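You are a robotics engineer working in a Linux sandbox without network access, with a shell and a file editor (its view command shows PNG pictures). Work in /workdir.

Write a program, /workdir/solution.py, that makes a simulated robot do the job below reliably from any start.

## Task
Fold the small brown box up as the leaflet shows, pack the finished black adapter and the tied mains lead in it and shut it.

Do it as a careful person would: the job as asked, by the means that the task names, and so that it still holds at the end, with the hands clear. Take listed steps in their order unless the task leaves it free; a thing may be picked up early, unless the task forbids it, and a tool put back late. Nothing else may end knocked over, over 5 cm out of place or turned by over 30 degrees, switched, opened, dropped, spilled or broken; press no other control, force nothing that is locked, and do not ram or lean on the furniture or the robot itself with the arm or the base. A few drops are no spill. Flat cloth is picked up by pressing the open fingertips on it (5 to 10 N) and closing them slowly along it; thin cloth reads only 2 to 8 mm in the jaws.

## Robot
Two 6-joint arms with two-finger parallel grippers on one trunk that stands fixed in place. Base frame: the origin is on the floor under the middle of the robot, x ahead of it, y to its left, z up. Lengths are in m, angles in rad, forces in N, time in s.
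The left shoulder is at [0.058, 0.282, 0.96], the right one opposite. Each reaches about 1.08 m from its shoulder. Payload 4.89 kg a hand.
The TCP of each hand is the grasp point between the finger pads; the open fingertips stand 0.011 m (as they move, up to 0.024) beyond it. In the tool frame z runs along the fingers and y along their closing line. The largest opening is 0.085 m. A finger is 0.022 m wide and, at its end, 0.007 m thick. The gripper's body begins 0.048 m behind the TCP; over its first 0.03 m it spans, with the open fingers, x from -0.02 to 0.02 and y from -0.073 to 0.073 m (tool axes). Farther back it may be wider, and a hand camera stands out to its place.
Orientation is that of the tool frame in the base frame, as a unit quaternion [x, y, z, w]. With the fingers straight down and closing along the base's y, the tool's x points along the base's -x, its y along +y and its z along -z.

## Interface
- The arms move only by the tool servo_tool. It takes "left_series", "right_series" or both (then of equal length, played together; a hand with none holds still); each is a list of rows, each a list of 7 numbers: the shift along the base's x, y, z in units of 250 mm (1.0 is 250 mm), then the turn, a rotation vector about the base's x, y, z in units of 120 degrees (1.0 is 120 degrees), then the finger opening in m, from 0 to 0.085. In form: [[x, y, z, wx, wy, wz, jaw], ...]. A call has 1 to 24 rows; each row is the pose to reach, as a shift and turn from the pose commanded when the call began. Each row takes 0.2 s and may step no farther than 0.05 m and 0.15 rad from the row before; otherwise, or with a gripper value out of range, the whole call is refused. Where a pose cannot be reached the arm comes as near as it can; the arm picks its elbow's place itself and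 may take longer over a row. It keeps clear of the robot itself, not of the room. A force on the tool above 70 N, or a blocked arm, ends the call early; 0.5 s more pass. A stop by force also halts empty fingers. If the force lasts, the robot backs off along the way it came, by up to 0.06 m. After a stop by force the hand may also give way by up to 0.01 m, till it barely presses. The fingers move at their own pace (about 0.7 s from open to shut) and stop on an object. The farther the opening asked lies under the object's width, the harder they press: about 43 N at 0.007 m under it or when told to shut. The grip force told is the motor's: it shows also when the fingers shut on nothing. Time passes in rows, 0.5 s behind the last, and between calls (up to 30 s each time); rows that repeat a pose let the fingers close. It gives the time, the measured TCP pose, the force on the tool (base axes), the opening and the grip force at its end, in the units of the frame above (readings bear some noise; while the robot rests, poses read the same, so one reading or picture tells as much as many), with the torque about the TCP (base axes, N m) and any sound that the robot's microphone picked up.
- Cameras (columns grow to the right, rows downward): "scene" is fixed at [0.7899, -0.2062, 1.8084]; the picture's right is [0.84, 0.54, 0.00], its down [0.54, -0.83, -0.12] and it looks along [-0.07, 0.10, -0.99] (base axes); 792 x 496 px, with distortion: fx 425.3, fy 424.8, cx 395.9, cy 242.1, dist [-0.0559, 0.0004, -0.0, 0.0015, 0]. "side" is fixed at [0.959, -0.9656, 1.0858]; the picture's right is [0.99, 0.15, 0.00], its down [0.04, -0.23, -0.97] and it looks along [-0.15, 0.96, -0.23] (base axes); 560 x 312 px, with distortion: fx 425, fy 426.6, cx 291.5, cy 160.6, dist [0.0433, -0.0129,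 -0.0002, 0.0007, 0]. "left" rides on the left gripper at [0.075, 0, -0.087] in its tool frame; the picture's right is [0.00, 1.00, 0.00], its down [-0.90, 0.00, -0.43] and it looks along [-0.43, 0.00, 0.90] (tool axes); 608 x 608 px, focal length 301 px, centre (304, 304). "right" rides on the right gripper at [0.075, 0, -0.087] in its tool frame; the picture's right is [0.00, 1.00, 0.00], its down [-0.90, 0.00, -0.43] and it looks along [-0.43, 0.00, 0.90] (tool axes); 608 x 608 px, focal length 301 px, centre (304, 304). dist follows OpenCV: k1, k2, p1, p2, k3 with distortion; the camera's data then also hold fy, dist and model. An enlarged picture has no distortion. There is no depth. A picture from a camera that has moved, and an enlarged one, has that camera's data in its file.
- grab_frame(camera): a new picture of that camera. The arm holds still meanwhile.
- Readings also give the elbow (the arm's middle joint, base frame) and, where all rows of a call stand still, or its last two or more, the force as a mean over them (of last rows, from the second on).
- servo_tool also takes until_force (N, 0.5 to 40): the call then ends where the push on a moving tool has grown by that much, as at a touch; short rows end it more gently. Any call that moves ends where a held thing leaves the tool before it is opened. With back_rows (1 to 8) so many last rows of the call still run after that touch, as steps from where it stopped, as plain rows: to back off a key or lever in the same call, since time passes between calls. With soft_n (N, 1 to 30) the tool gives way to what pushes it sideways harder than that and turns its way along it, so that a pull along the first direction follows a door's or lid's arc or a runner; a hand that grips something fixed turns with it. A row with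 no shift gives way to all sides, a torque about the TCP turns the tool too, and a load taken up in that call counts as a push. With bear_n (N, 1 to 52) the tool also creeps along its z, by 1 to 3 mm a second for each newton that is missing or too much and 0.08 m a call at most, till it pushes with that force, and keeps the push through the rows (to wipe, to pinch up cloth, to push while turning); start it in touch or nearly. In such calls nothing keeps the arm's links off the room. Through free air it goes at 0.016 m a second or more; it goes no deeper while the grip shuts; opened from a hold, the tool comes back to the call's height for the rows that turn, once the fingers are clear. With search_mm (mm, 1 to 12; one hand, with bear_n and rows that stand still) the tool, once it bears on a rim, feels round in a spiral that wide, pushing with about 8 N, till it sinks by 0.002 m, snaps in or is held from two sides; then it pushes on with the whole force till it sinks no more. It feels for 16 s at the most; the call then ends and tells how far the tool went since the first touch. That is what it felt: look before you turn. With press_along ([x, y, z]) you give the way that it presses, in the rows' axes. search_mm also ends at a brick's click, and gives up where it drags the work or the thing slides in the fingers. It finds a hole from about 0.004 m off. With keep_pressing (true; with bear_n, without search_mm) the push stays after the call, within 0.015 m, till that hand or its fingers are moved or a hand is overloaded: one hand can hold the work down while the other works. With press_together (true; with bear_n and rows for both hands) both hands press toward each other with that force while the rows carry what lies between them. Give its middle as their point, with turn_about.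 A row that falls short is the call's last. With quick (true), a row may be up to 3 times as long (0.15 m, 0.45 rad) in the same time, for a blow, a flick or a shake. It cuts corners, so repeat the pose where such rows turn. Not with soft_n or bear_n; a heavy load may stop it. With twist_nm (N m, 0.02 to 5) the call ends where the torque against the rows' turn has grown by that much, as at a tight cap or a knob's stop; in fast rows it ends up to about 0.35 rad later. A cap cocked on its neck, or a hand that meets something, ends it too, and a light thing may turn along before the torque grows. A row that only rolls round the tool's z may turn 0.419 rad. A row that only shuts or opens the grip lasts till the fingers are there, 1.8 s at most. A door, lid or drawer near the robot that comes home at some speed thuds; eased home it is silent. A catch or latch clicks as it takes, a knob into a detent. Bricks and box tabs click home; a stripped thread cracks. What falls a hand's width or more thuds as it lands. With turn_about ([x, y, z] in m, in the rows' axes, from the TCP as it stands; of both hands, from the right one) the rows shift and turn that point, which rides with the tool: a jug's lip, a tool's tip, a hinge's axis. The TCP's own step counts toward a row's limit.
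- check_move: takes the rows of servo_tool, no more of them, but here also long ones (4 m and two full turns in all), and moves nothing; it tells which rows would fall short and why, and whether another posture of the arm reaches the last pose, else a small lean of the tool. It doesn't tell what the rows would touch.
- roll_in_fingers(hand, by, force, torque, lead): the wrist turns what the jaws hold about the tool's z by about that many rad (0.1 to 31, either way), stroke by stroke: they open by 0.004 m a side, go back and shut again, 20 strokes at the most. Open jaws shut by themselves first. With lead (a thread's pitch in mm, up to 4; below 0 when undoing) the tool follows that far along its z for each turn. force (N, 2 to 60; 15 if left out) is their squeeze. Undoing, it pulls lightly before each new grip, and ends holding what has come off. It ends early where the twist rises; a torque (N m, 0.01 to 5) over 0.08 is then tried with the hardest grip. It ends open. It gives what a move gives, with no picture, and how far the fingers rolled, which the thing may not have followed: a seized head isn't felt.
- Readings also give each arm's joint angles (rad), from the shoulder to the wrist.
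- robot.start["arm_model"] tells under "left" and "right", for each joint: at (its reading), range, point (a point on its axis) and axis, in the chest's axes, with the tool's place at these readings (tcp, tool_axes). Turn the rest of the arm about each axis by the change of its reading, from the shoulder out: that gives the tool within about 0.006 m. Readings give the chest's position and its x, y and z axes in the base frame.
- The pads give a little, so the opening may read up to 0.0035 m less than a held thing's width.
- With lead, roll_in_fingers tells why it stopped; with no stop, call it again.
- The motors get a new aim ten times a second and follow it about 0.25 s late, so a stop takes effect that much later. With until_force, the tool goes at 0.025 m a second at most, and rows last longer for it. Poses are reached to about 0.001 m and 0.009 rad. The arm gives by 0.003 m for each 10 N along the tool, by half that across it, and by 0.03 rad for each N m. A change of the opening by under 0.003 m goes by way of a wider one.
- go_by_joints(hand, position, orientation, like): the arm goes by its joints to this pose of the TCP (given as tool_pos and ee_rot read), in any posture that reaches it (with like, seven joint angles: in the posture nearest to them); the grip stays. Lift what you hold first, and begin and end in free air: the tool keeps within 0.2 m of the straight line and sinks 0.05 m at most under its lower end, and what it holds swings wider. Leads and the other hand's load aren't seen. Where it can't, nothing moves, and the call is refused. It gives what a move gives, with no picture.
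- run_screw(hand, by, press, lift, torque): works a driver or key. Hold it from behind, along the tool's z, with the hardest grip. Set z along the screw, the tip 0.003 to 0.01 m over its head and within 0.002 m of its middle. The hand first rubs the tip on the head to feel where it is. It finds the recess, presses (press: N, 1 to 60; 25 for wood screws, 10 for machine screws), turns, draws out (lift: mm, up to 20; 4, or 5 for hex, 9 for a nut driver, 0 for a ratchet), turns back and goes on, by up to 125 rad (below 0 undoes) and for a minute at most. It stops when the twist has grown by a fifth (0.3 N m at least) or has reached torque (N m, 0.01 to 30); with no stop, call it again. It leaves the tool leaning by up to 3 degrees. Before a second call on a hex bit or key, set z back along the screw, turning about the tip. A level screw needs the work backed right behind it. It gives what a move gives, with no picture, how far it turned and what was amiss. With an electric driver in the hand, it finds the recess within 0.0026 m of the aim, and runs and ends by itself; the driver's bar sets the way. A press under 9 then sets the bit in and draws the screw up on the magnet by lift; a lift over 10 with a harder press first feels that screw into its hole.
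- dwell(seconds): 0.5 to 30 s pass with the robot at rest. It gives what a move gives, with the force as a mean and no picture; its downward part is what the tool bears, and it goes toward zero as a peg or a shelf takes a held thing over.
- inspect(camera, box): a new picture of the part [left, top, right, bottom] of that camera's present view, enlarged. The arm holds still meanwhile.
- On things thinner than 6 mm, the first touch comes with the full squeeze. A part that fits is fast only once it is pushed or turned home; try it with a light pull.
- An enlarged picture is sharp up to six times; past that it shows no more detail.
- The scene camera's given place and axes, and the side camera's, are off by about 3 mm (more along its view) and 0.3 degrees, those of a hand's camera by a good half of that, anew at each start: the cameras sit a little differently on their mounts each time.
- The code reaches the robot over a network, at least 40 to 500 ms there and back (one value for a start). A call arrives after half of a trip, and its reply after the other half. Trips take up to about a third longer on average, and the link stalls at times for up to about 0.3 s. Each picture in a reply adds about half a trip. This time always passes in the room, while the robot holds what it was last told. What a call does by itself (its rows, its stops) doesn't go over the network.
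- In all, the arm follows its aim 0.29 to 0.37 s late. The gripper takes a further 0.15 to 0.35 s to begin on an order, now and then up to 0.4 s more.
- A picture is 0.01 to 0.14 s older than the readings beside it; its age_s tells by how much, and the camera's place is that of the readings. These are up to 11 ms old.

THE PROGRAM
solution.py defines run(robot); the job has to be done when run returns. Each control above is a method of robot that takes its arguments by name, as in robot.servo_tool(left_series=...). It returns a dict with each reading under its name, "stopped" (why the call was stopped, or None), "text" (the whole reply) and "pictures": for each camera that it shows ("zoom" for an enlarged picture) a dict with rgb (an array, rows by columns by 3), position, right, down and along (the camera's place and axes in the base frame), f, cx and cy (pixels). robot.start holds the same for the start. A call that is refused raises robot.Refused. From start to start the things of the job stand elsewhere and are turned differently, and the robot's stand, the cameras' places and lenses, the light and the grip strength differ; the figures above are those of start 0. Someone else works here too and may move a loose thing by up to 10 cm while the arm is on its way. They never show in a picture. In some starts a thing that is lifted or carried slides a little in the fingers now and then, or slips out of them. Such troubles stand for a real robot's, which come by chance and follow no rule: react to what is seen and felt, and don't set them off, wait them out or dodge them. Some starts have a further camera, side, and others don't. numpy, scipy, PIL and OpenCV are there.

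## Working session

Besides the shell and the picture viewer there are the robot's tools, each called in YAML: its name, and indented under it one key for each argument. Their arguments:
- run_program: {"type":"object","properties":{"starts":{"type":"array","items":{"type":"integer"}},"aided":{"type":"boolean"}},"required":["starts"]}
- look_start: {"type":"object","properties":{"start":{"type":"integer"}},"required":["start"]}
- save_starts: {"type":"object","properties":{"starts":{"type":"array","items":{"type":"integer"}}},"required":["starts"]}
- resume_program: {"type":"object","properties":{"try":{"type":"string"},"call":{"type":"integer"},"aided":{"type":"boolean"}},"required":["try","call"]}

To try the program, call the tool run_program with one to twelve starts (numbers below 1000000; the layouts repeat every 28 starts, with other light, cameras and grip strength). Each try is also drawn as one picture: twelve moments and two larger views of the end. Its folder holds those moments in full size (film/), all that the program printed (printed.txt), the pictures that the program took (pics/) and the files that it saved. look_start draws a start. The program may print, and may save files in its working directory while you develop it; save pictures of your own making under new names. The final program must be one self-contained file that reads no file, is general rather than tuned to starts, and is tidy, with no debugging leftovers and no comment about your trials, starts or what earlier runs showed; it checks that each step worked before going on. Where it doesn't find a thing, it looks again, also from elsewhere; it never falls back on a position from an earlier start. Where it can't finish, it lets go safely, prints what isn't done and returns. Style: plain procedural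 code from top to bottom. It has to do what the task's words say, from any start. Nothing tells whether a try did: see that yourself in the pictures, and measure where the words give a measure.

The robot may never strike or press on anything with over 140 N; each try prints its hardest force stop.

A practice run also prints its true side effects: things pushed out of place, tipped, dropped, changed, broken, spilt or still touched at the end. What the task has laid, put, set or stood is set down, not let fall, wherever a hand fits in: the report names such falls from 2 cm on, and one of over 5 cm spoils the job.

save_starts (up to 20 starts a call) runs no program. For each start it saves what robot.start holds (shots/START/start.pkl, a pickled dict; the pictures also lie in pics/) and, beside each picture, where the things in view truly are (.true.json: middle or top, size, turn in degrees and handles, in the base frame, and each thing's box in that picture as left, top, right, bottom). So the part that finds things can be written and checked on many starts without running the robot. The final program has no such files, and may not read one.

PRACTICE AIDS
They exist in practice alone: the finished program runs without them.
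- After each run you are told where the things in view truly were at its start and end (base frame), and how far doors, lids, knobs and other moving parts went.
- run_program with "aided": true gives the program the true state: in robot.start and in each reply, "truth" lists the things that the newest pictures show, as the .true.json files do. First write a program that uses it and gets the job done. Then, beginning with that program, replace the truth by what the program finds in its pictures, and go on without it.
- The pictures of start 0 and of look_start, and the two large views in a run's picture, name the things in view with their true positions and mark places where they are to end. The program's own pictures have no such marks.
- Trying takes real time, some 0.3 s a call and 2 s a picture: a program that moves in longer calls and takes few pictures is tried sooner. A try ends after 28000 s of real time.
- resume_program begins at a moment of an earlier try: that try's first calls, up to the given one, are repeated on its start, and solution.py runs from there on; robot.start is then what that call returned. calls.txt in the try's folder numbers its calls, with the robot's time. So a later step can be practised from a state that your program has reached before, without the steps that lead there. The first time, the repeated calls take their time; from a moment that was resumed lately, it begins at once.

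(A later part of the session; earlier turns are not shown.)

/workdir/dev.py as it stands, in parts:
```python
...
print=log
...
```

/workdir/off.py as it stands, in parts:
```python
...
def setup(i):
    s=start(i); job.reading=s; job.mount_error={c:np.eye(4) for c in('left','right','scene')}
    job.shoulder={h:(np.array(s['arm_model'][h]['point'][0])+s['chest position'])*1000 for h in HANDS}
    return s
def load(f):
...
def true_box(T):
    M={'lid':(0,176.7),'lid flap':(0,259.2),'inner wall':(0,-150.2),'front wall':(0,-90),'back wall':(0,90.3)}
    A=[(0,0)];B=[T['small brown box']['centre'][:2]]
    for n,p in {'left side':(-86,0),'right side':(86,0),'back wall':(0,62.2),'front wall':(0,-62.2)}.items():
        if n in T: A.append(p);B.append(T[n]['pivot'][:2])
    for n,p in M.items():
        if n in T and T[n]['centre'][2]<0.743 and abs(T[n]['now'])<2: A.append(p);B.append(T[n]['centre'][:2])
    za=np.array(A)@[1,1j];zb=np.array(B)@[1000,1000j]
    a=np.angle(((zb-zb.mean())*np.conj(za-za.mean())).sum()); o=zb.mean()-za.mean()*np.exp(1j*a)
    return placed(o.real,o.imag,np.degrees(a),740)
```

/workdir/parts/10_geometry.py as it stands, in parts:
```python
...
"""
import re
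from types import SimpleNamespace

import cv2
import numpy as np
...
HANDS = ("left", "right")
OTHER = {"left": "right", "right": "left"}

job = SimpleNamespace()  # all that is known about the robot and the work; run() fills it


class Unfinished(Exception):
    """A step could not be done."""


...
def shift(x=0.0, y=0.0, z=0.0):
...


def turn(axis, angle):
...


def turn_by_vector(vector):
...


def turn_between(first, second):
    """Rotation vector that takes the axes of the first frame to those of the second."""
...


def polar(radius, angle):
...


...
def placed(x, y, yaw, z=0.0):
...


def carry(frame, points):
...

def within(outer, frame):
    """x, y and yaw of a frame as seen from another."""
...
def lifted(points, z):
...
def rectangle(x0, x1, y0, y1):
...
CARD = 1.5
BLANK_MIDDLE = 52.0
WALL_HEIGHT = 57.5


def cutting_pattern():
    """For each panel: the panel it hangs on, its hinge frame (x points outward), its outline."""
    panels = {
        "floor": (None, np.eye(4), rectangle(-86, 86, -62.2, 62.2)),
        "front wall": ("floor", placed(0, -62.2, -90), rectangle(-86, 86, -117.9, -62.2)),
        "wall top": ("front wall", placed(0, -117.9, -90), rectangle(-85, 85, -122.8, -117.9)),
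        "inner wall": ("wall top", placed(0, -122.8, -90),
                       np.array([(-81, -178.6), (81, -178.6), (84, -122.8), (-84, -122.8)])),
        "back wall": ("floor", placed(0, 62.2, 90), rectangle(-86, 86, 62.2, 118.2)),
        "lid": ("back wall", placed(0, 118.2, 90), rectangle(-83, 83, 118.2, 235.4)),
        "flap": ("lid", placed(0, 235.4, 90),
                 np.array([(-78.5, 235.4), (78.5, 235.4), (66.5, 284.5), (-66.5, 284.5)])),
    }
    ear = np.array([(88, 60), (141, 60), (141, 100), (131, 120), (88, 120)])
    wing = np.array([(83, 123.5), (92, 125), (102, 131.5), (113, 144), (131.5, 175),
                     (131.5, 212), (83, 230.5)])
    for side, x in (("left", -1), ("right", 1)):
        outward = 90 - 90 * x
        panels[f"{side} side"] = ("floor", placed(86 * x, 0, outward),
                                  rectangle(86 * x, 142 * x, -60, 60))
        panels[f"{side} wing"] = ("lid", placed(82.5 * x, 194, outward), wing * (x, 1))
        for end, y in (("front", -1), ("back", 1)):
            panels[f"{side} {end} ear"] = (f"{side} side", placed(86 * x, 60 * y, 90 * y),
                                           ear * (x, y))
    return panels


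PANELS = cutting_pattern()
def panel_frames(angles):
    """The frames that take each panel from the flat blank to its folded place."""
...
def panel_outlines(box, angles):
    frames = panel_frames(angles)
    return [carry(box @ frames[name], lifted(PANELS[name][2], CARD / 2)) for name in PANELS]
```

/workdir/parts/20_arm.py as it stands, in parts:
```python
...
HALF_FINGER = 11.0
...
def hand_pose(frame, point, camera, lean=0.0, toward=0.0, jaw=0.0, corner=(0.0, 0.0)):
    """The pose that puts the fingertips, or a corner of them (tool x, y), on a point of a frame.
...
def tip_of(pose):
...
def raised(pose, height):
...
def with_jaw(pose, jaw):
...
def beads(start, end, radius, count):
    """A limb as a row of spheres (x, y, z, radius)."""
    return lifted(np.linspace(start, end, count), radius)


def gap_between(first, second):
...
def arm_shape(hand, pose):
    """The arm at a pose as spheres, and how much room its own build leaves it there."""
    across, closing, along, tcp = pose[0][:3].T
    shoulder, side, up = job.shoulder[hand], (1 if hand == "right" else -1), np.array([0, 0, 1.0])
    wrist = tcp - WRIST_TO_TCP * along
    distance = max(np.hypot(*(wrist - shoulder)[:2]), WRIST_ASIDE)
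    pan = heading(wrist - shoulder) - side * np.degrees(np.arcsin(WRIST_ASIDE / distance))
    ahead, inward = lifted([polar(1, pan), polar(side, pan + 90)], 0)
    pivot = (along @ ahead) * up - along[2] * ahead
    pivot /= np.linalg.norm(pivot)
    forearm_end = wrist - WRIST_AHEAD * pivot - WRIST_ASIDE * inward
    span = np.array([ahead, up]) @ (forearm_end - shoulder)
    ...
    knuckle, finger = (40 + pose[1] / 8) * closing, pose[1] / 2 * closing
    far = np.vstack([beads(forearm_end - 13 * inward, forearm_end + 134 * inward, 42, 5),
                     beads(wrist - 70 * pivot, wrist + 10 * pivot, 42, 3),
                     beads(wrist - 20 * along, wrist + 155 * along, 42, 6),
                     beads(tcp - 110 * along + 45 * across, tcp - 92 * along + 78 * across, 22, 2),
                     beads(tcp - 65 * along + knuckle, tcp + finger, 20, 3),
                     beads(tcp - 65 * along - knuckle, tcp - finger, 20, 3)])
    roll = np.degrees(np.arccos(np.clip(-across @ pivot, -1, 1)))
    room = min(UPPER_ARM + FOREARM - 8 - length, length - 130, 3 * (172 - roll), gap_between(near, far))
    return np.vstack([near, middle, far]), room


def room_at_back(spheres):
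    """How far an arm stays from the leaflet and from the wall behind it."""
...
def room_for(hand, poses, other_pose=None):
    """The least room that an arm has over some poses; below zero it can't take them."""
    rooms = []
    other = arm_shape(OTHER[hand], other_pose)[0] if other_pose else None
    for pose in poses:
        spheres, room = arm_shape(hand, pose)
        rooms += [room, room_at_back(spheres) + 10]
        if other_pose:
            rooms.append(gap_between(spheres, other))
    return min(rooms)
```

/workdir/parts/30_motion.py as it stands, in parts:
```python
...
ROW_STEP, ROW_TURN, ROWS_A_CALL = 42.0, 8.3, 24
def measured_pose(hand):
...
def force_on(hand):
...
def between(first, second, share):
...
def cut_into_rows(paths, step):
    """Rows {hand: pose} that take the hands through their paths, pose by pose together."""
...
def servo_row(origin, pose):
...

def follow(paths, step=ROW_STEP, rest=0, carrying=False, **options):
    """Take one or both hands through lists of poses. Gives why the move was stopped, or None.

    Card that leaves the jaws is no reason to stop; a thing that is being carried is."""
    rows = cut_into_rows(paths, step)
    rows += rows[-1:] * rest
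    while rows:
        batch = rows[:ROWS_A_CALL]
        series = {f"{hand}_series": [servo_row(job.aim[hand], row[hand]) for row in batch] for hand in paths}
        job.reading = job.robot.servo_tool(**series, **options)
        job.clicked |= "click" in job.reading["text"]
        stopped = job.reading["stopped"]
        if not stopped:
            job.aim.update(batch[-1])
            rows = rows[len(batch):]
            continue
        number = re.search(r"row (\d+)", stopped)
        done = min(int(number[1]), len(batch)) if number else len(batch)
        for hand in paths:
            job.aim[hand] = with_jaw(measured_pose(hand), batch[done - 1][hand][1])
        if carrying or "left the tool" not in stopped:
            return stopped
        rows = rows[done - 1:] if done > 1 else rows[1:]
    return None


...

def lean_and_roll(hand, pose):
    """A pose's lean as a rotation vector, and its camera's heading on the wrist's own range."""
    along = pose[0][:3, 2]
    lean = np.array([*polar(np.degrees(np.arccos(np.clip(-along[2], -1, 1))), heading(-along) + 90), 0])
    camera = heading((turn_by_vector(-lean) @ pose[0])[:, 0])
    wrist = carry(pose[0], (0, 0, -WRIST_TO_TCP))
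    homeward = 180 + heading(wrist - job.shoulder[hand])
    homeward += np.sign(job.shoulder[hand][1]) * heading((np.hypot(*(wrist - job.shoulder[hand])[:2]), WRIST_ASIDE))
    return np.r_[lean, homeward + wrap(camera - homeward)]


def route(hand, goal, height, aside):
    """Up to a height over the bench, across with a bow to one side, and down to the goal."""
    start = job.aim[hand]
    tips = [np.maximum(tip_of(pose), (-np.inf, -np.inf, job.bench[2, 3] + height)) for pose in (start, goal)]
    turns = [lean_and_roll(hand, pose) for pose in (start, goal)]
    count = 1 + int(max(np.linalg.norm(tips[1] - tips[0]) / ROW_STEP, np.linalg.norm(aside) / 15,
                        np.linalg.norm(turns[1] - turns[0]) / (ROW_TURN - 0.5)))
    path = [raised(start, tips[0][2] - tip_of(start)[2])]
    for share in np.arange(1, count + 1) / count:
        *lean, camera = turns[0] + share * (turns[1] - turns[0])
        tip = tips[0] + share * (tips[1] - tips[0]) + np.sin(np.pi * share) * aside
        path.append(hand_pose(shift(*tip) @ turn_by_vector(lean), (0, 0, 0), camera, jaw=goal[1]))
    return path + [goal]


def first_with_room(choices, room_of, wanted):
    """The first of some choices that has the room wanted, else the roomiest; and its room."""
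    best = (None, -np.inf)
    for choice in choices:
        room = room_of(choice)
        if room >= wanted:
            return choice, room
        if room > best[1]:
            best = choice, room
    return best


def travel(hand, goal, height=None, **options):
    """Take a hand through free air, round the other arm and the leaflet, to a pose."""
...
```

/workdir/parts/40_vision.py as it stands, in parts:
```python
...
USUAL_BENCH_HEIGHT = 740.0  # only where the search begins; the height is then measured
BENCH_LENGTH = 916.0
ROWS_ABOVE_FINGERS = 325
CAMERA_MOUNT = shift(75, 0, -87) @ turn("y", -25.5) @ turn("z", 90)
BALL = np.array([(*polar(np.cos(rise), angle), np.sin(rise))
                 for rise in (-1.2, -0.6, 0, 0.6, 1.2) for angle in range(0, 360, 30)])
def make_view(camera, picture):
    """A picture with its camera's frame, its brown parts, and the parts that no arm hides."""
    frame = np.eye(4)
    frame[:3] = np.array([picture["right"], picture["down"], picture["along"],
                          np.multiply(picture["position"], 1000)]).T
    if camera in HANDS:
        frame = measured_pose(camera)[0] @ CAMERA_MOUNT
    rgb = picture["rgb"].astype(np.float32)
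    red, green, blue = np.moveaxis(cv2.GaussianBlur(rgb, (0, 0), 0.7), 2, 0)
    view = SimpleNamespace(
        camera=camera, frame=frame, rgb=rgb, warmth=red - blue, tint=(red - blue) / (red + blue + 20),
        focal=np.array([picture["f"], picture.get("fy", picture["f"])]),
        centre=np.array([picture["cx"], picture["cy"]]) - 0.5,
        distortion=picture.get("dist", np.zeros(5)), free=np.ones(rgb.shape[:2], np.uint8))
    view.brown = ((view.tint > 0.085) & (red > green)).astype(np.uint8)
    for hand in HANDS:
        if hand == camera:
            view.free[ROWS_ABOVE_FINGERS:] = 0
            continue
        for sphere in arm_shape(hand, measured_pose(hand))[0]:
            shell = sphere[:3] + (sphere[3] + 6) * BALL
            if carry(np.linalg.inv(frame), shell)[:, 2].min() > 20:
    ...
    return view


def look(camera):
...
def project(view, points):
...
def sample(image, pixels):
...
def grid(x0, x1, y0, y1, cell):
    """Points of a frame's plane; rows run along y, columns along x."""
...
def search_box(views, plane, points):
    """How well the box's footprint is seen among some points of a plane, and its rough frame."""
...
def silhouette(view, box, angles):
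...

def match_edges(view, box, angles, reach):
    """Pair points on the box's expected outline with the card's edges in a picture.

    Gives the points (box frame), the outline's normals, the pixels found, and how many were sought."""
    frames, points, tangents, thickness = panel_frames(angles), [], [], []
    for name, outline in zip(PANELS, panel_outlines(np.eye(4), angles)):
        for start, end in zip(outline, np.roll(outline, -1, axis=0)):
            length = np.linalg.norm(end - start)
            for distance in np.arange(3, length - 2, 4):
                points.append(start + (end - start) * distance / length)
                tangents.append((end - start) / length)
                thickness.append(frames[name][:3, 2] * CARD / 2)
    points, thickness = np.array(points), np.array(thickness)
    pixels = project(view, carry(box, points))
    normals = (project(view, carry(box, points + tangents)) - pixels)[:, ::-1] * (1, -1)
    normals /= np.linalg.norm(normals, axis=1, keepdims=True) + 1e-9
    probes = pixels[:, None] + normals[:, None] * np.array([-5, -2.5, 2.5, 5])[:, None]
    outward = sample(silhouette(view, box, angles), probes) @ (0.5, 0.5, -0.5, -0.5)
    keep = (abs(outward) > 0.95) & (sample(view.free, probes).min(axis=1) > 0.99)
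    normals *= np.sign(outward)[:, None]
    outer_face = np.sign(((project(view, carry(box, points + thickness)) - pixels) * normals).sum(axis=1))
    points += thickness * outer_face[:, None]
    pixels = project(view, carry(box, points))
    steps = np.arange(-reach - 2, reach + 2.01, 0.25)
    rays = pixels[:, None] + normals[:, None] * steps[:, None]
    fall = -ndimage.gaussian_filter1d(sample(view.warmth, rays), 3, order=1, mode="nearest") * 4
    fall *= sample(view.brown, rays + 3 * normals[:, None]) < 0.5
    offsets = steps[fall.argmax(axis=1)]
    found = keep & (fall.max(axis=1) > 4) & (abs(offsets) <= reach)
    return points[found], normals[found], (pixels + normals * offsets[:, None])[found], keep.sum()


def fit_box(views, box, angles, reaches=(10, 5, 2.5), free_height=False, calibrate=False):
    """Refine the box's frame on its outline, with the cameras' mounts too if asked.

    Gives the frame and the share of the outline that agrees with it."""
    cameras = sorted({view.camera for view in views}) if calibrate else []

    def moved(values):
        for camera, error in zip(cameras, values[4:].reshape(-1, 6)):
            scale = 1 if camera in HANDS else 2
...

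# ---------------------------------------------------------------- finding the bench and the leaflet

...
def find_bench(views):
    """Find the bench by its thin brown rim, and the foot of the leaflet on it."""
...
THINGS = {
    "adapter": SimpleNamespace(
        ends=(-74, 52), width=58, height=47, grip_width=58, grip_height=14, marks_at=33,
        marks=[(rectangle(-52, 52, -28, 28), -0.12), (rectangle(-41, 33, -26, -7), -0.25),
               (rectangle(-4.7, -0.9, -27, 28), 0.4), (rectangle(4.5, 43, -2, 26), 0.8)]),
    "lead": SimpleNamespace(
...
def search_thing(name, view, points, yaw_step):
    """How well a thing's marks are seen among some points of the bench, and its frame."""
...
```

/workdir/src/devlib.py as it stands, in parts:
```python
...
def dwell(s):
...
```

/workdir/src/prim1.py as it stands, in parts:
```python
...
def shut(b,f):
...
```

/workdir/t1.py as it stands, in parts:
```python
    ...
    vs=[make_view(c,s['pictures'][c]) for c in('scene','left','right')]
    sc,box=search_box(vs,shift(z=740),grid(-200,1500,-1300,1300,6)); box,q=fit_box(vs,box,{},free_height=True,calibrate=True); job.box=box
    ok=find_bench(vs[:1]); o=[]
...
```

View /workdir/v/m.png

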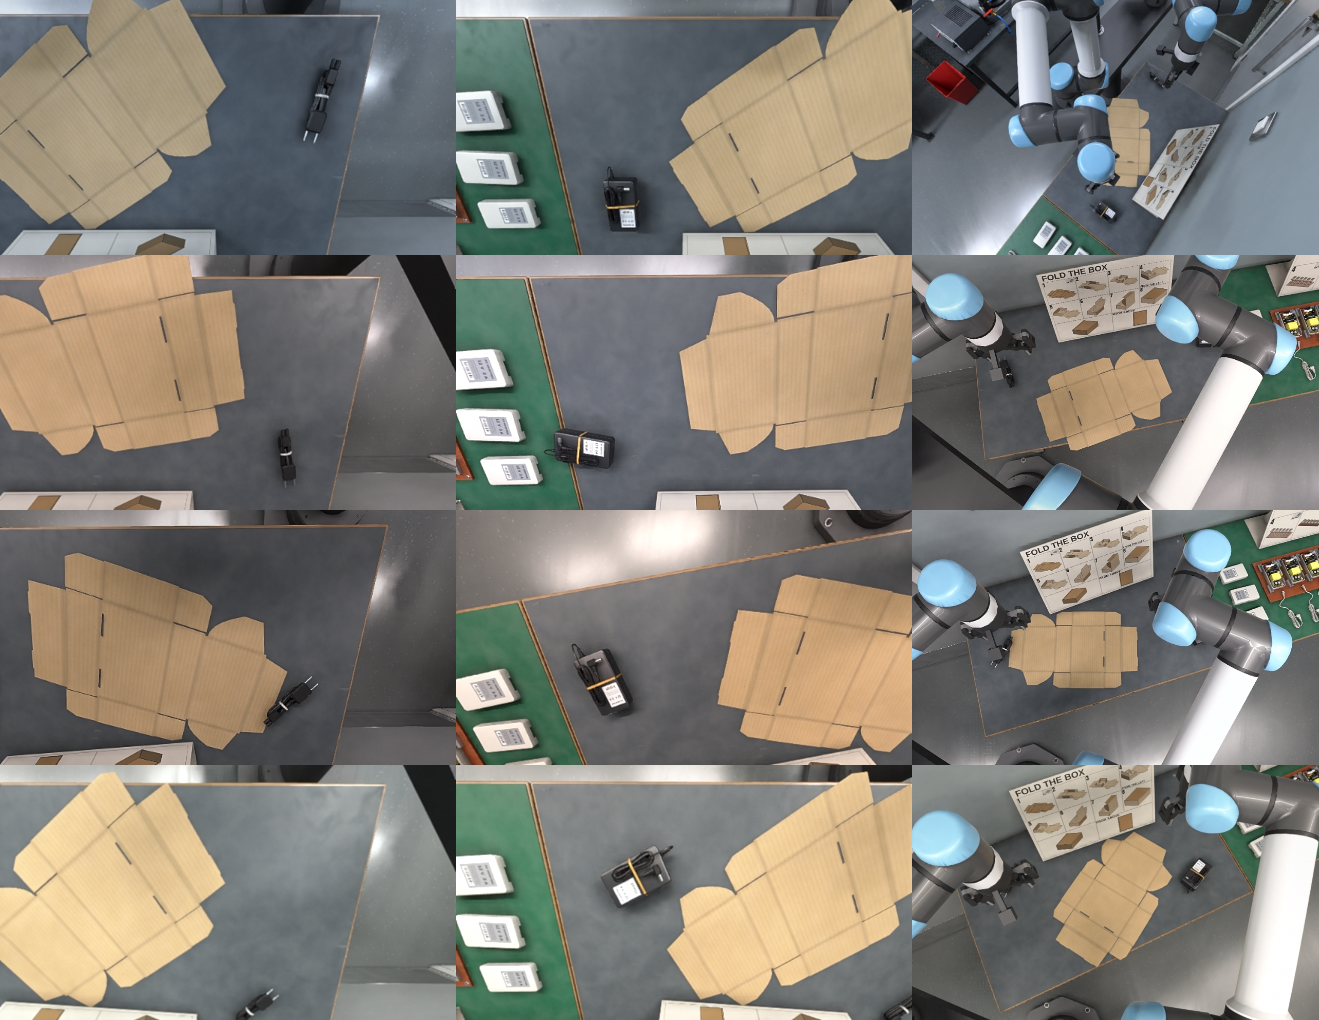

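```bash
cd /workdir && python3 - <<'E'
g=open('parts/10_geometry.py').read()
g=g.replace('''class Unfinished(Exception):
    """A step could not be done."""''','''class Setback(Exception):
    """A move, a look or a step went wrong."""''')
g=g.replace("import re\n","import re\nfrom functools import partial\nfrom itertools import product\n")
g=g.replace('''OTHER = {"left": "right", "right": "left"}
''','''OTHER = {"left": "right", "right": "left"}
LEFTWARD = {"left": 1, "right": -1}
''').replace("WALL_HEIGHT = 57.5\n","")
g=g.replace('''    return [carry(box @ frames[name], lifted(PANELS[name][2], CARD / 2)) for name in PANELS]
''','''    return [carry(box @ frames[name], lifted(PANELS[name][2], CARD / 2)) for name in PANELS]


def rim_points(spacing):
    """Points along the panels' edges in the flat blank: their panels' numbers, places and directions."""
    found = []
    for number, (_, _, outline) in enumerate(PANELS.values()):
        for start, end in zip(outline, np.roll(outline, -1, axis=0)):
            length = np.linalg.norm(end - start)
            found += [(number, start + (end - start) * distance / length, (end - start) / length)
                      for distance in np.arange(3, length - 2, spacing)]
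    numbers, places, directions = map(np.array, zip(*found))
    return numbers, lifted(places, CARD / 2), lifted(directions, 0)


FINE_RIM, COARSE_RIM = rim_points(4), rim_points(25)


def folded(box, angles, numbers, points):
    """Where points of the flat blank, on the panels with these numbers, are in the folded box."""
    frames = (box @ np.array(list(panel_frames(angles).values())[1:]))[numbers]
    return np.einsum("nij,nj->ni", frames[:, :3, :3], points) + frames[:, :3, 3]
''')
open('parts/10_geometry.py','w').write(g)

a=open('parts/20_arm.py').read()
a=a.replace('(1 if hand == "right" else -1)','-LEFTWARD[hand]').replace("3 * (172 - roll), gap_between(near, far))","3 * (172 - roll),\n               gap_between(near, far) - 22)")
a=a.replace("rooms.append(gap_between(spheres, other))","rooms.append(gap_between(spheres, other) + 8)")
a=a.replace("    return lifted(np.linspace(start, end, count), radius)","    return lifted(start + np.outer(np.arange(count) / (count - 1), end - start), radius)")
a+='''def first_with_room(choices, room_of, wanted):
    """The first of some choices that has the room wanted, else the roomiest; and its room."""
    best = (None, -np.inf)
    for choice in choices:
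        room = room_of(choice)
        if room >= wanted:
            return choice, room
        if room > best[1]:
            best = choice, room
    return best


'''
open('parts/20_arm.py','w').write(a)

m=open('parts/30_motion.py').read()
i=m.index('def follow'); j=m.index('def lean_and_roll'); k=m.index('def route')
m=m[:i]+'''def follow(paths, step=ROW_STEP, rest=0, **options):
    """Take one or both hands through lists of poses; tells whether an awaited touch ended the move.

    Card that leaves the jaws is no reason to stop; a thing that is being carried is."""
    rows = cut_into_rows(paths, step)
    rows += rows[-1:] * rest
    while rows:
        batch = rows[:ROWS_A_CALL]
        series = {f"{hand}_series": [servo_row(job.aim[hand], row[hand]) for row in batch] for hand in paths}
        job.reading = job.robot.servo_tool(**series, **options)
        job.clicked |= "click" in job.reading["text"]
        stopped = job.reading["stopped"]
        number = re.search(r"row (\\d+)", stopped or "")
        done = min(int(number[1]), len(batch)) if number else len(batch)
        job.aim.update(batch[done - 1])
        if not stopped and max(map(miss_of, paths)) < 20:
            rows = rows[done:]
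            continue
        for hand in paths:
            take_aim(hand)
        if not stopped:
            raise Setback("an arm fell short of its aim")
        if "as much as was asked" in stopped:
            return True
        if job.load or "left the tool" not in stopped:
            raise Setback(stopped)
        rows = rows[max(done - 1, 1):]
    return False


def move(hand, *poses, **options):
    return follow({hand: poses}, **options)


def wait(seconds):
    job.reading = job.robot.dwell(seconds=seconds)


def miss_of(hand):
    return np.linalg.norm((measured_pose(hand)[0] - job.aim[hand][0])[:3, 3])


def take_aim(hand, trust=1.0):
    """Reckon the next moves from where the hand is, more than from where it was sent."""
    job.aim[hand] = between(job.aim[hand][0], measured_pose(hand)[0], trust), job.aim[hand][1]


def lower_until_touch(hand, pose, force, beyond):
    """Lower a hand to a pose and so far beyond it; gives how far above the pose it came to rest."""
    move(hand, raised(pose, -beyond), until_force=force, step=4)
    return measured_pose(hand)[0][2, 3] - pose[0][2, 3]


def set_jaw(hand, jaw):
    move(hand, with_jaw(job.aim[hand], jaw), rest=3)


'''+m[j:k].replace("np.sign(job.shoulder[hand][1])","LEFTWARD[hand]")+'''def box_shape(box):
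    return lifted(folded(box, job.angles, *COARSE_RIM[:2]), 0)


def thing_shape(name, frame):
    thing = THINGS[name]
    ends = [(end - np.sign(end) * thing.width / 3, 0, thing.height - thing.width / 2) for end in thing.ends]
    return beads(*carry(frame, ends), thing.width / 2 + 3, 6)


def over(spheres, pose):
    """A pose, raised as far as a hand and its load need to pass over what lies near it."""
    tip = tip_of(pose)
    near = spheres[np.linalg.norm(spheres[:, :2] - tip[:2], axis=1) < 115 + spheres[:, 3]]
    return raised(pose, max((near[:, 2] + near[:, 3]).max(initial=job.bench[2, 3]) + 30 - tip[2], 0))


def routes(goals, bow, work):
    """For each hand the poses on a bowed line to its goal, all of them over the work."""
    ends = {hand: [np.r_[tip_of(pose), lean_and_roll(hand, pose)] for pose in (job.aim[hand], goal)]
            for hand, goal in goals.items()}
    count = 1 + int(max(max((np.linalg.norm((end - start)[:3]) + 2 * np.linalg.norm(bow)) / (ROW_STEP - 3),
                            np.linalg.norm((end - start)[3:]) / (ROW_TURN - 0.5))
                        for start, end in ends.values()))
    paths = {hand: [over(work, job.aim[hand])] for hand in goals}
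    for share, (hand, (start, end)) in product(np.arange(1, count + 1) / count, ends.items()):
        state = start + share * (end - start)
        aside = np.sin(np.pi * share) * job.bench[:3, :3] @ np.multiply(bow, (1, LEFTWARD[hand], 1))
        frame = shift(*state[:3] + aside) @ turn_by_vector(state[3:6])
        paths[hand].append(over(work, hand_pose(frame, (0, 0, 0), state[6], jaw=goals[hand][1])))
    return paths


def room_on_the_way(paths):
    """The least room that the arms, and a thing that is carried, have along some paths."""
    rooms = []
    for poses in zip(*paths.values()):
        both = {**job.aim, **dict(zip(paths, poses))}
        for hand, pose in zip(paths, poses):
            rooms.append(room_for(hand, [pose], both[OTHER[hand]]))
            if job.load:
                rooms.append(room_at_back(beads(*carry(pose[0], [(-50, 0, 15), (50, 0, 15)]), 25, 2)))
    return min(rooms)


def travel(goals):
    """Take the hands round each other and the leaflet to their goals, or to above low ones."""
    work = np.vstack([box_shape(job.box)]
                     + [thing_shape(name, frame) for name, frame in job.things.items() if name != job.load])
    bows = [(0, 0, 0), (0, 0, 80)] + [(*polar(size, angle), 0) for size in (70, 150) for angle in range(0, 360, 45)]
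    choices = [routes(goals, bow, work) for bow in bows]
    if job.load:
        choices.sort(key=lambda paths: max(tip_of(pose)[2] for path in paths.values() for pose in path) // 25)
    at_ends = room_on_the_way({hand: [path[0], path[-1]] for hand, path in choices[0].items()})
    follow(first_with_room(choices, room_on_the_way, min(15, at_ends - 5))[0], rest=1)
    for hand in goals:
        take_aim(hand, 0.4 if miss_of(hand) < 3 else 1)


'''
open('parts/30_motion.py','w').write(m)

s=open('parts/40_vision.py').read()
s=s.replace('''            view.free[ROWS_ABOVE_FINGERS:] = 0
''','''            view.free[ROWS_ABOVE_FINGERS:] = 0
            view.free[BETWEEN_OPEN_FINGERS] = measured_pose(hand)[1] > 80
''').replace("ROWS_ABOVE_FINGERS = 325\n","ROWS_ABOVE_FINGERS = 325\nBETWEEN_OPEN_FINGERS = np.s_[ROWS_ABOVE_FINGERS:440, 210:398]\n")
i=s.index('def match_edges'); j=s.index('# ---------------------------------------------------------------- finding the bench')
s=s[:i]+'''def match_edges(view, box, angles, reach):
    """Pair points on the box's expected outline with the card's edges in a picture."""
    numbers, points, directions = FINE_RIM

    def shown(flat_points):
        return project(view, folded(box, angles, numbers, flat_points))

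    pixels = shown(points)
    normals = (shown(points + directions) - pixels)[:, ::-1] * (1, -1)
    normals /= np.linalg.norm(normals, axis=1, keepdims=True) + 1e-9
    probes = pixels[:, None] + normals[:, None] * np.array([-5, -2.5, 2.5, 5])[:, None]
    outward = sample(silhouette(view, box, angles), probes) @ (0.5, 0.5, -0.5, -0.5)
    sought = (abs(outward) > 0.95) & (sample(view.free, probes).min(axis=1) > 0.99)
    normals *= np.sign(outward)[:, None]
    outer_face = np.sign(((shown(points + (0, 0, 1)) - pixels) * normals).sum(axis=1))
    points = points + np.outer(outer_face, (0, 0, CARD / 2))
    pixels = shown(points)
    steps = np.arange(-reach - 2, reach + 2.01, 0.25)
    rays = pixels[:, None] + normals[:, None] * steps[:, None]
    fall = -ndimage.gaussian_filter1d(sample(view.warmth, rays), 3, order=1, mode="nearest") * 4
    fall *= sample(view.brown, rays + 3 * normals[:, None]) < 0.5
    offsets = steps[fall.argmax(axis=1)]
    found = sought & (fall.max(axis=1) > 4) & (abs(offsets) <= reach)
    return SimpleNamespace(view=view, sought=sought.sum(), numbers=numbers[found], points=points[found],
                           normals=normals[found], pixels=(pixels + normals * offsets[:, None])[found])


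def fit_box(views, box, angles, free_height=False, calibrate=False):
    """Refine the box's frame and its folds' angles on its outline, with the cameras' mounts if asked.

    Gives the share of the outline that agrees, the frame and the angles."""
    cameras = sorted({view.camera for view in views}) if calibrate else []

    def changed(values):
        place, bends, errors = np.split(values, (4, 4 + len(angles)))
        for camera, error in zip(cameras, errors.reshape(-1, 6)):
            error = error * (1 if camera in HANDS else 2)
            job.mount_error[camera] = shift(*error[:3] * 1.7) @ turn_by_vector(error[3:] * 0.17)
        return (box @ placed(*place[:3], place[3] * free_height),
                {name: angle + 2 * bend for (name, angle), bend in zip(angles.items(), bends)})

    def misses(values):
        state = changed(values)
        return np.concatenate([((project(match.view, folded(*state, match.numbers, match.points))
                                 - match.pixels) * match.normals).sum(axis=1) for match in matches])

    def costs(values):
        miss = misses(values)
        return np.r_[miss / (1 + (4 * miss / reach) ** 2) ** 0.4, values[:4] / 100, values[4:]]

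    values = np.zeros(4 + len(angles) + 6 * len(cameras))
    for reach in (10, 5, 2.5):
        matches = [match_edges(view, *changed(values), reach) for view in views]
        values = least_squares(costs, values, max_nfev=15, xtol=1e-3).x
    return (abs(misses(values)) < 1.5).sum() / max(sum(match.sought for match in matches), 60), *changed(values)


def estimate_fold(views, box, angles, panel):
    """The angle of one fold that fits the brown in the views best; in doubt, the one expected."""
    def misfit(angle):
        wrong = sum(((silhouette(view, box, {**angles, panel: angle}) ^ view.brown) & view.free).sum()
                    for view in views)
        return wrong + 4 * abs(angle - expected)

    expected = angles.get(panel, 0)
    return min([expected, *range(-60 if panel.endswith("ear") else 0, 121, 6)], key=misfit)


'''+s[j:]
open('parts/40_vision.py','w').write(s)
E
cat > parts/50_survey.py <<'E'
# ---------------------------------------------------------------- looking the bench over

# Places to look from: depth on the bench, distance from its middle, roll away from the robot.
LOOKOUTS = [(225, 220, 0), (290, 330, 0), (160, 130, 0), (160, 350, 0), (290, 130, 0)]
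CALIBRATION_LOOKOUTS = [(200, 150, 100), (225, 150, -45), LOOKOUTS[0]]
LOOKOUT_HEIGHT = 330.0


def lookout_pose(hand, depth, aside, roll, height=LOOKOUT_HEIGHT):
    """A hand's pose at a lookout, or as near to it as the arm has room for."""
    side = LEFTWARD[hand]
    offsets = sorted(product((0, -30, 30, -60, 60, -90), (0, -40, 40, -80, -120)), key=np.linalg.norm)
    poses = (hand_pose(job.bench, (depth + deeper, side * max(aside + wider, 110), height), 180 - side * roll, jaw=85)
             for deeper, wider in offsets)
    return first_with_room(poses, lambda pose: room_for(hand, [pose]), 20)[0]


def look_from(*lookout):
    travel({hand: lookout_pose(hand, *lookout) for hand in HANDS})
    return [look(hand) for hand in HANDS]


def resting_pose(hand, other_poses):
    """A pose for an idle hand that leaves the other arm room."""
    poses = (lookout_pose(hand, depth, aside, 0) for aside in (220, 330, 450) for depth in (225, 130, 310))
    return first_with_room(poses, lambda pose: room_for(OTHER[hand], other_poses, pose),
                           min(30, room_for(OTHER[hand], other_poses)))[0]


def locate_box(views, panels=()):
    """Measure the box's place and its folds, the panels named being in doubt; tells whether it was seen."""
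    agreement, box, _ = fit_box(views, job.box, job.angles)
    if agreement < 0.7:
        found = search_box(views, job.bench, grid(-150, 520, -600, 600, 5))[1]
        box = max((agreement, box), fit_box(views, found, job.angles), key=lambda fit: fit[0])[1]
    angles = dict(job.angles)
    for panel in panels:
        angles[panel] = estimate_fold(views, box, angles, panel)
    agreement, box, angles = fit_box(views, box, angles)
    if agreement > 0.65:
        job.box, job.angles = box, angles
    return agreement > 0.65


def sight_thing(name, views, near=None, span=100, cell=2.5):
    """The best sighting (score, frame) of a thing: near a frame, or anywhere on the bench."""
    points = grid(-40, 500, -580, 560, cell)
    if near is not None:
        x, y, _ = within(job.bench, near)
        points = grid(x - span, x + span, y - span, y + span, cell)
    return max((search_thing(name, view, points, 2 * cell) for view in views), key=lambda sighting: sighting[0])


def grip_pose(name, frame, camera):
    return hand_pose(frame, (0, 0, THINGS[name].grip_height), camera, jaw=THINGS[name].grip_width)


def hands_by_nearness(frame):
    return HANDS if within(job.bench, frame)[1] > 0 else HANDS[::-1]


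def look_closely(name, hand, frame):
    """Look for a thing under a hand that hovers over it; tells whether it is there."""
    score, frame = sight_thing(name, [look(hand)], frame, 160, 1.5)
    if score > 0.42:
        job.things[name] = frame
    return score > 0.42


def hover_pose(grip):
    return with_jaw(raised(grip, 100), 85)


def locate_thing(name, views):
    """Find a loose thing where it last was, else anywhere; a doubtful sighting gets a close look."""
    last = job.things.pop(name, None)
    if last is not None:
        score, frame = sight_thing(name, views, last)
        if score > 0.33 and np.linalg.norm((frame - last)[:2, 3]) < 22:
            job.things[name] = last
            return True
    score, frame = sight_thing(name, views)
    if score > 0.5:
        job.things[name] = frame
    elif score > 0.33:
        hovers = [(hand, hover_pose(grip_pose(name, frame, camera)))
                  for hand in hands_by_nearness(frame) for camera in (0, 180, 90, 270)]
        (hand, hover), room = first_with_room(hovers, lambda choice: room_for(choice[0], choice[1:]), 15)
        if room > 0:
            travel({hand: hover, OTHER[hand]: resting_pose(OTHER[hand], [hover])})
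            look_closely(name, hand, frame)
    return name in job.things


def survey(panels=()):
    """Find the box and the loose things, from one lookout after another."""
    box_seen, missing = False, [name for name in THINGS if name not in job.packed]
    for number, lookout in enumerate(LOOKOUTS):
        views = look_from(*lookout)
        box_seen = box_seen or locate_box(views, panels)
        if number and missing:
            views.append(look("scene"))
        missing = [name for name in missing if not locate_thing(name, views)]
        if box_seen and not missing:
            return
    raise Setback(f"the {missing[0] if box_seen else 'box'} was not found")


def find_workplace():
    """Find the blank, the bench and the leaflet; where the arms hide them, move the arms and look again."""
    for inward, sideways in ((0, 0), (100, 120), (0, -200)):
        if inward or sideways:
            follow({hand: [(shift(-inward, LEFTWARD[hand] * sideways, 60) @ job.aim[hand][0], 85)] for hand in HANDS})
        views = [look(camera) for camera in ("scene", *HANDS)]
        found = search_box(views, shift(z=USUAL_BENCH_HEIGHT), grid(-200, 1500, -1300, 1300, 6))[1]
        agreement, job.box, _ = fit_box(views, found, {}, free_height=True, calibrate=True)
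        if agreement > 0.7 and find_bench(views[:1]):
            return
    raise Setback("the blank and the bench were not found")


def feel_bench_height():
    """Touch the middle of the blank, and correct the heights that the pictures gave."""
    poses = [(hand, hand_pose(job.box, (0, BLANK_MIDDLE, CARD), job.near)) for hand in HANDS]
    hand, pose = max(poses, key=lambda choice: room_for(choice[0], choice[1:]))
    travel({hand: pose, OTHER[hand]: resting_pose(OTHER[hand], [pose])})
    error = lower_until_touch(hand, pose, 4, 15)
    if abs(error) > 12:
        raise Setback("the blank was not felt where it was seen")
    job.box, job.bench, job.leaflet = (shift(z=error) @ frame for frame in (job.box, job.bench, job.leaflet))


def calibrate_hand_cameras():
    """Find how the cameras sit on the hands, from views of the flat blank at several rolls."""
    for _ in range(3):
        views = [view for lookout in CALIBRATION_LOOKOUTS for view in look_from(*lookout)]
        locate_box(views[-2:])
        agreement, box, _ = fit_box(views, job.box, {}, calibrate=True)
        if agreement > 0.8:
            job.box = box
            return
    raise Setback("the views of the blank don't agree")


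E
cat > parts/60_folding.py <<'E'
# ---------------------------------------------------------------- folding
# A "way" to do a step names the working hand, the poses that need room (the first is where it
# begins), and the pose in which the other hand holds the box down. Creases spring back to about
# six tenths of the angle at which they were held, so each is folded well beyond its place.

FRONT, BACK = -1, 1
SETTING_TIME = 10


def way_to(end, poses, hold, **details):
    """A way in which the hand at that end of the box works."""
    return SimpleNamespace(hand=job.hand_at[end], poses=poses, hold=hold, **details)


def hold_pose(box, end, y, lean=40, camera=None):
    """Closed fingertips on the box's middle line, the wrist leaning to the hand's own end."""
    return hand_pose(box, (0, y, CARD + 4), job.near if camera is None else camera, lean, 90 * end)


def hold_in_tray(box):
    return hold_pose(box, FRONT, 0, 20, camera=-90)


def take_places(way):
    """Bring the working hand over its start, and hold the box down with the other."""
    holder = OTHER[way.hand]
    travel({way.hand: way.poses[0], holder: way.hold})
    if abs(lower_until_touch(holder, way.hold, 5, 8)) > 4:
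        raise Setback("the holding hand did not come down on flat card")
    move(holder, raised(job.aim[holder], -7), step=4)


def edge_pose(hinge, camera, angle, radius, lean=0.0, rise=0.0):
    """Closed fingers whose inner tip edge is on an arc about a hinge; the camera is at 0 (out) or 180."""
    out, high = polar(radius, angle)
    return hand_pose(hinge, (out, 0, high + rise), camera, lean, corner=polar(-HALF_FINGER, camera))


def reach_of(panel):
    _, hinge, outline = PANELS[panel]
    return carry(np.linalg.inv(hinge), lifted(outline, 0))[:, 0].max()


def scoop_poses(hinge, camera, reach):
    return [edge_pose(hinge, camera, 0, reach + 8), edge_pose(hinge, camera, 0, reach + 8, rise=90),
            edge_pose(hinge, camera, 32, reach, 10)]


def scoop(hand, hinge, camera, reach):
    """Get the fingertips under a flat panel: lift it by its edge, let it settle, and slip in below."""
    arc = partial(edge_pose, hinge, camera)
    move(hand, arc(0, reach + 8, -2, 5), rest=1)
    take_aim(hand)
    radius = reach - 2
    move(hand, *[arc(0, reach + 6, -2, -0.3)] * 2, arc(0, radius, -2, -0.6), step=3)
    for _ in range(4):
        outward, _, upward = force_on(hand) @ hinge[:3, :3]
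        push = outward - 0.7 * max(upward, 0)
        if push > 4:
            break
        radius -= min(2, (6 - push) / 2.5)
        move(hand, arc(0, radius, -2, -0.6))
    move(hand, *[arc(angle, radius, -2, -0.8) for angle in (2, 6, 12, 20, 28, 34)])
    move(hand, arc(0, reach + 2, 0, 26), arc(0, reach + 4, 0, 12), arc(0, reach + 3, 0, 0.5), rest=1)
    move(hand, arc(8, radius + 1, 0, -6.5),
         *[arc(angle, radius + 1, lean, -7) for angle, lean in ((12, 2), (18, 5), (25, 8), (32, 10), (40, 10))],
         arc(46, reach - 10, 10), arc(55, reach - 14, 10))


def ways_to_fold(panel, box):
    if panel.endswith("side"):
        stances = [(end, end * along, -45 * end, 40) for along in (10, 40) for end in (FRONT, BACK)]
    elif panel.endswith("wing"):
        stances = [(BACK, 0, 150, 30), (FRONT, 0, 226, 35)]
    else:
        stances = [(BACK, 0, 150, 30)]
    for (end, along, held_at, lean), camera in product(stances, (180, 0)):
        hinge = box @ shift(y=along) @ PANELS[panel][1]
        poses = scoop_poses(hinge, camera, reach_of(panel)) + [edge_pose(hinge, camera, 160, 40)]
        yield way_to(end, poses, hold_pose(box, -end, held_at, lean), hinge=hinge, camera=camera)


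def fold_up(panel, farthest, way):
    """Raise a flat panel, and keep it bent over till its crease has set."""
    arc, radius = partial(edge_pose, way.hinge, way.camera), reach_of(panel) - 14
    take_places(way)
    scoop(way.hand, way.hinge, way.camera, reach_of(panel))
    move(way.hand, arc(65, radius, 8), arc(75, radius, 5), arc(85, radius, 2),
         *[arc(angle, radius, 0, 1.2) for angle in (*range(100, farthest, 12), farthest)])
    wait(SETTING_TIME)
    move(way.hand, *[arc(angle, radius) for angle in range(farthest - 15, 55, -18)], arc(55, radius, 0, 55))


def fork_pose(box, side, end, camera, angle, jaw=2.5, lean=3.0, outward=0.0):
    """The fingers astride an ear that is turned in by an angle; side and end are +1 or -1."""
    ear = box @ shift(side * (86 + outward), end * 60, CARD / 2) @ turn("y", side * lean) @ turn("z", side * end * angle)
    return hand_pose(ear, (0, end * 38, 30), camera, jaw=jaw)


def ways_to_turn_ear(side, end, box):
    for (worker, held_at), camera in product(((end, -45 * end), (-end, 165 * end)), (90, 270)):
        fork = partial(fork_pose, box, side, end, camera)
        poses = [fork(0, 60, outward=12), raised(fork(0, 60, outward=12), 60), fork(75), fork(150)]
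        yield way_to(worker, poses, hold_pose(box, -worker, held_at), fork=fork)


def turn_ear(way):
    """Take an ear loosely between the fingers, and keep it bent inward till its crease has set."""
    hand, fork = way.hand, way.fork
    take_places(way)
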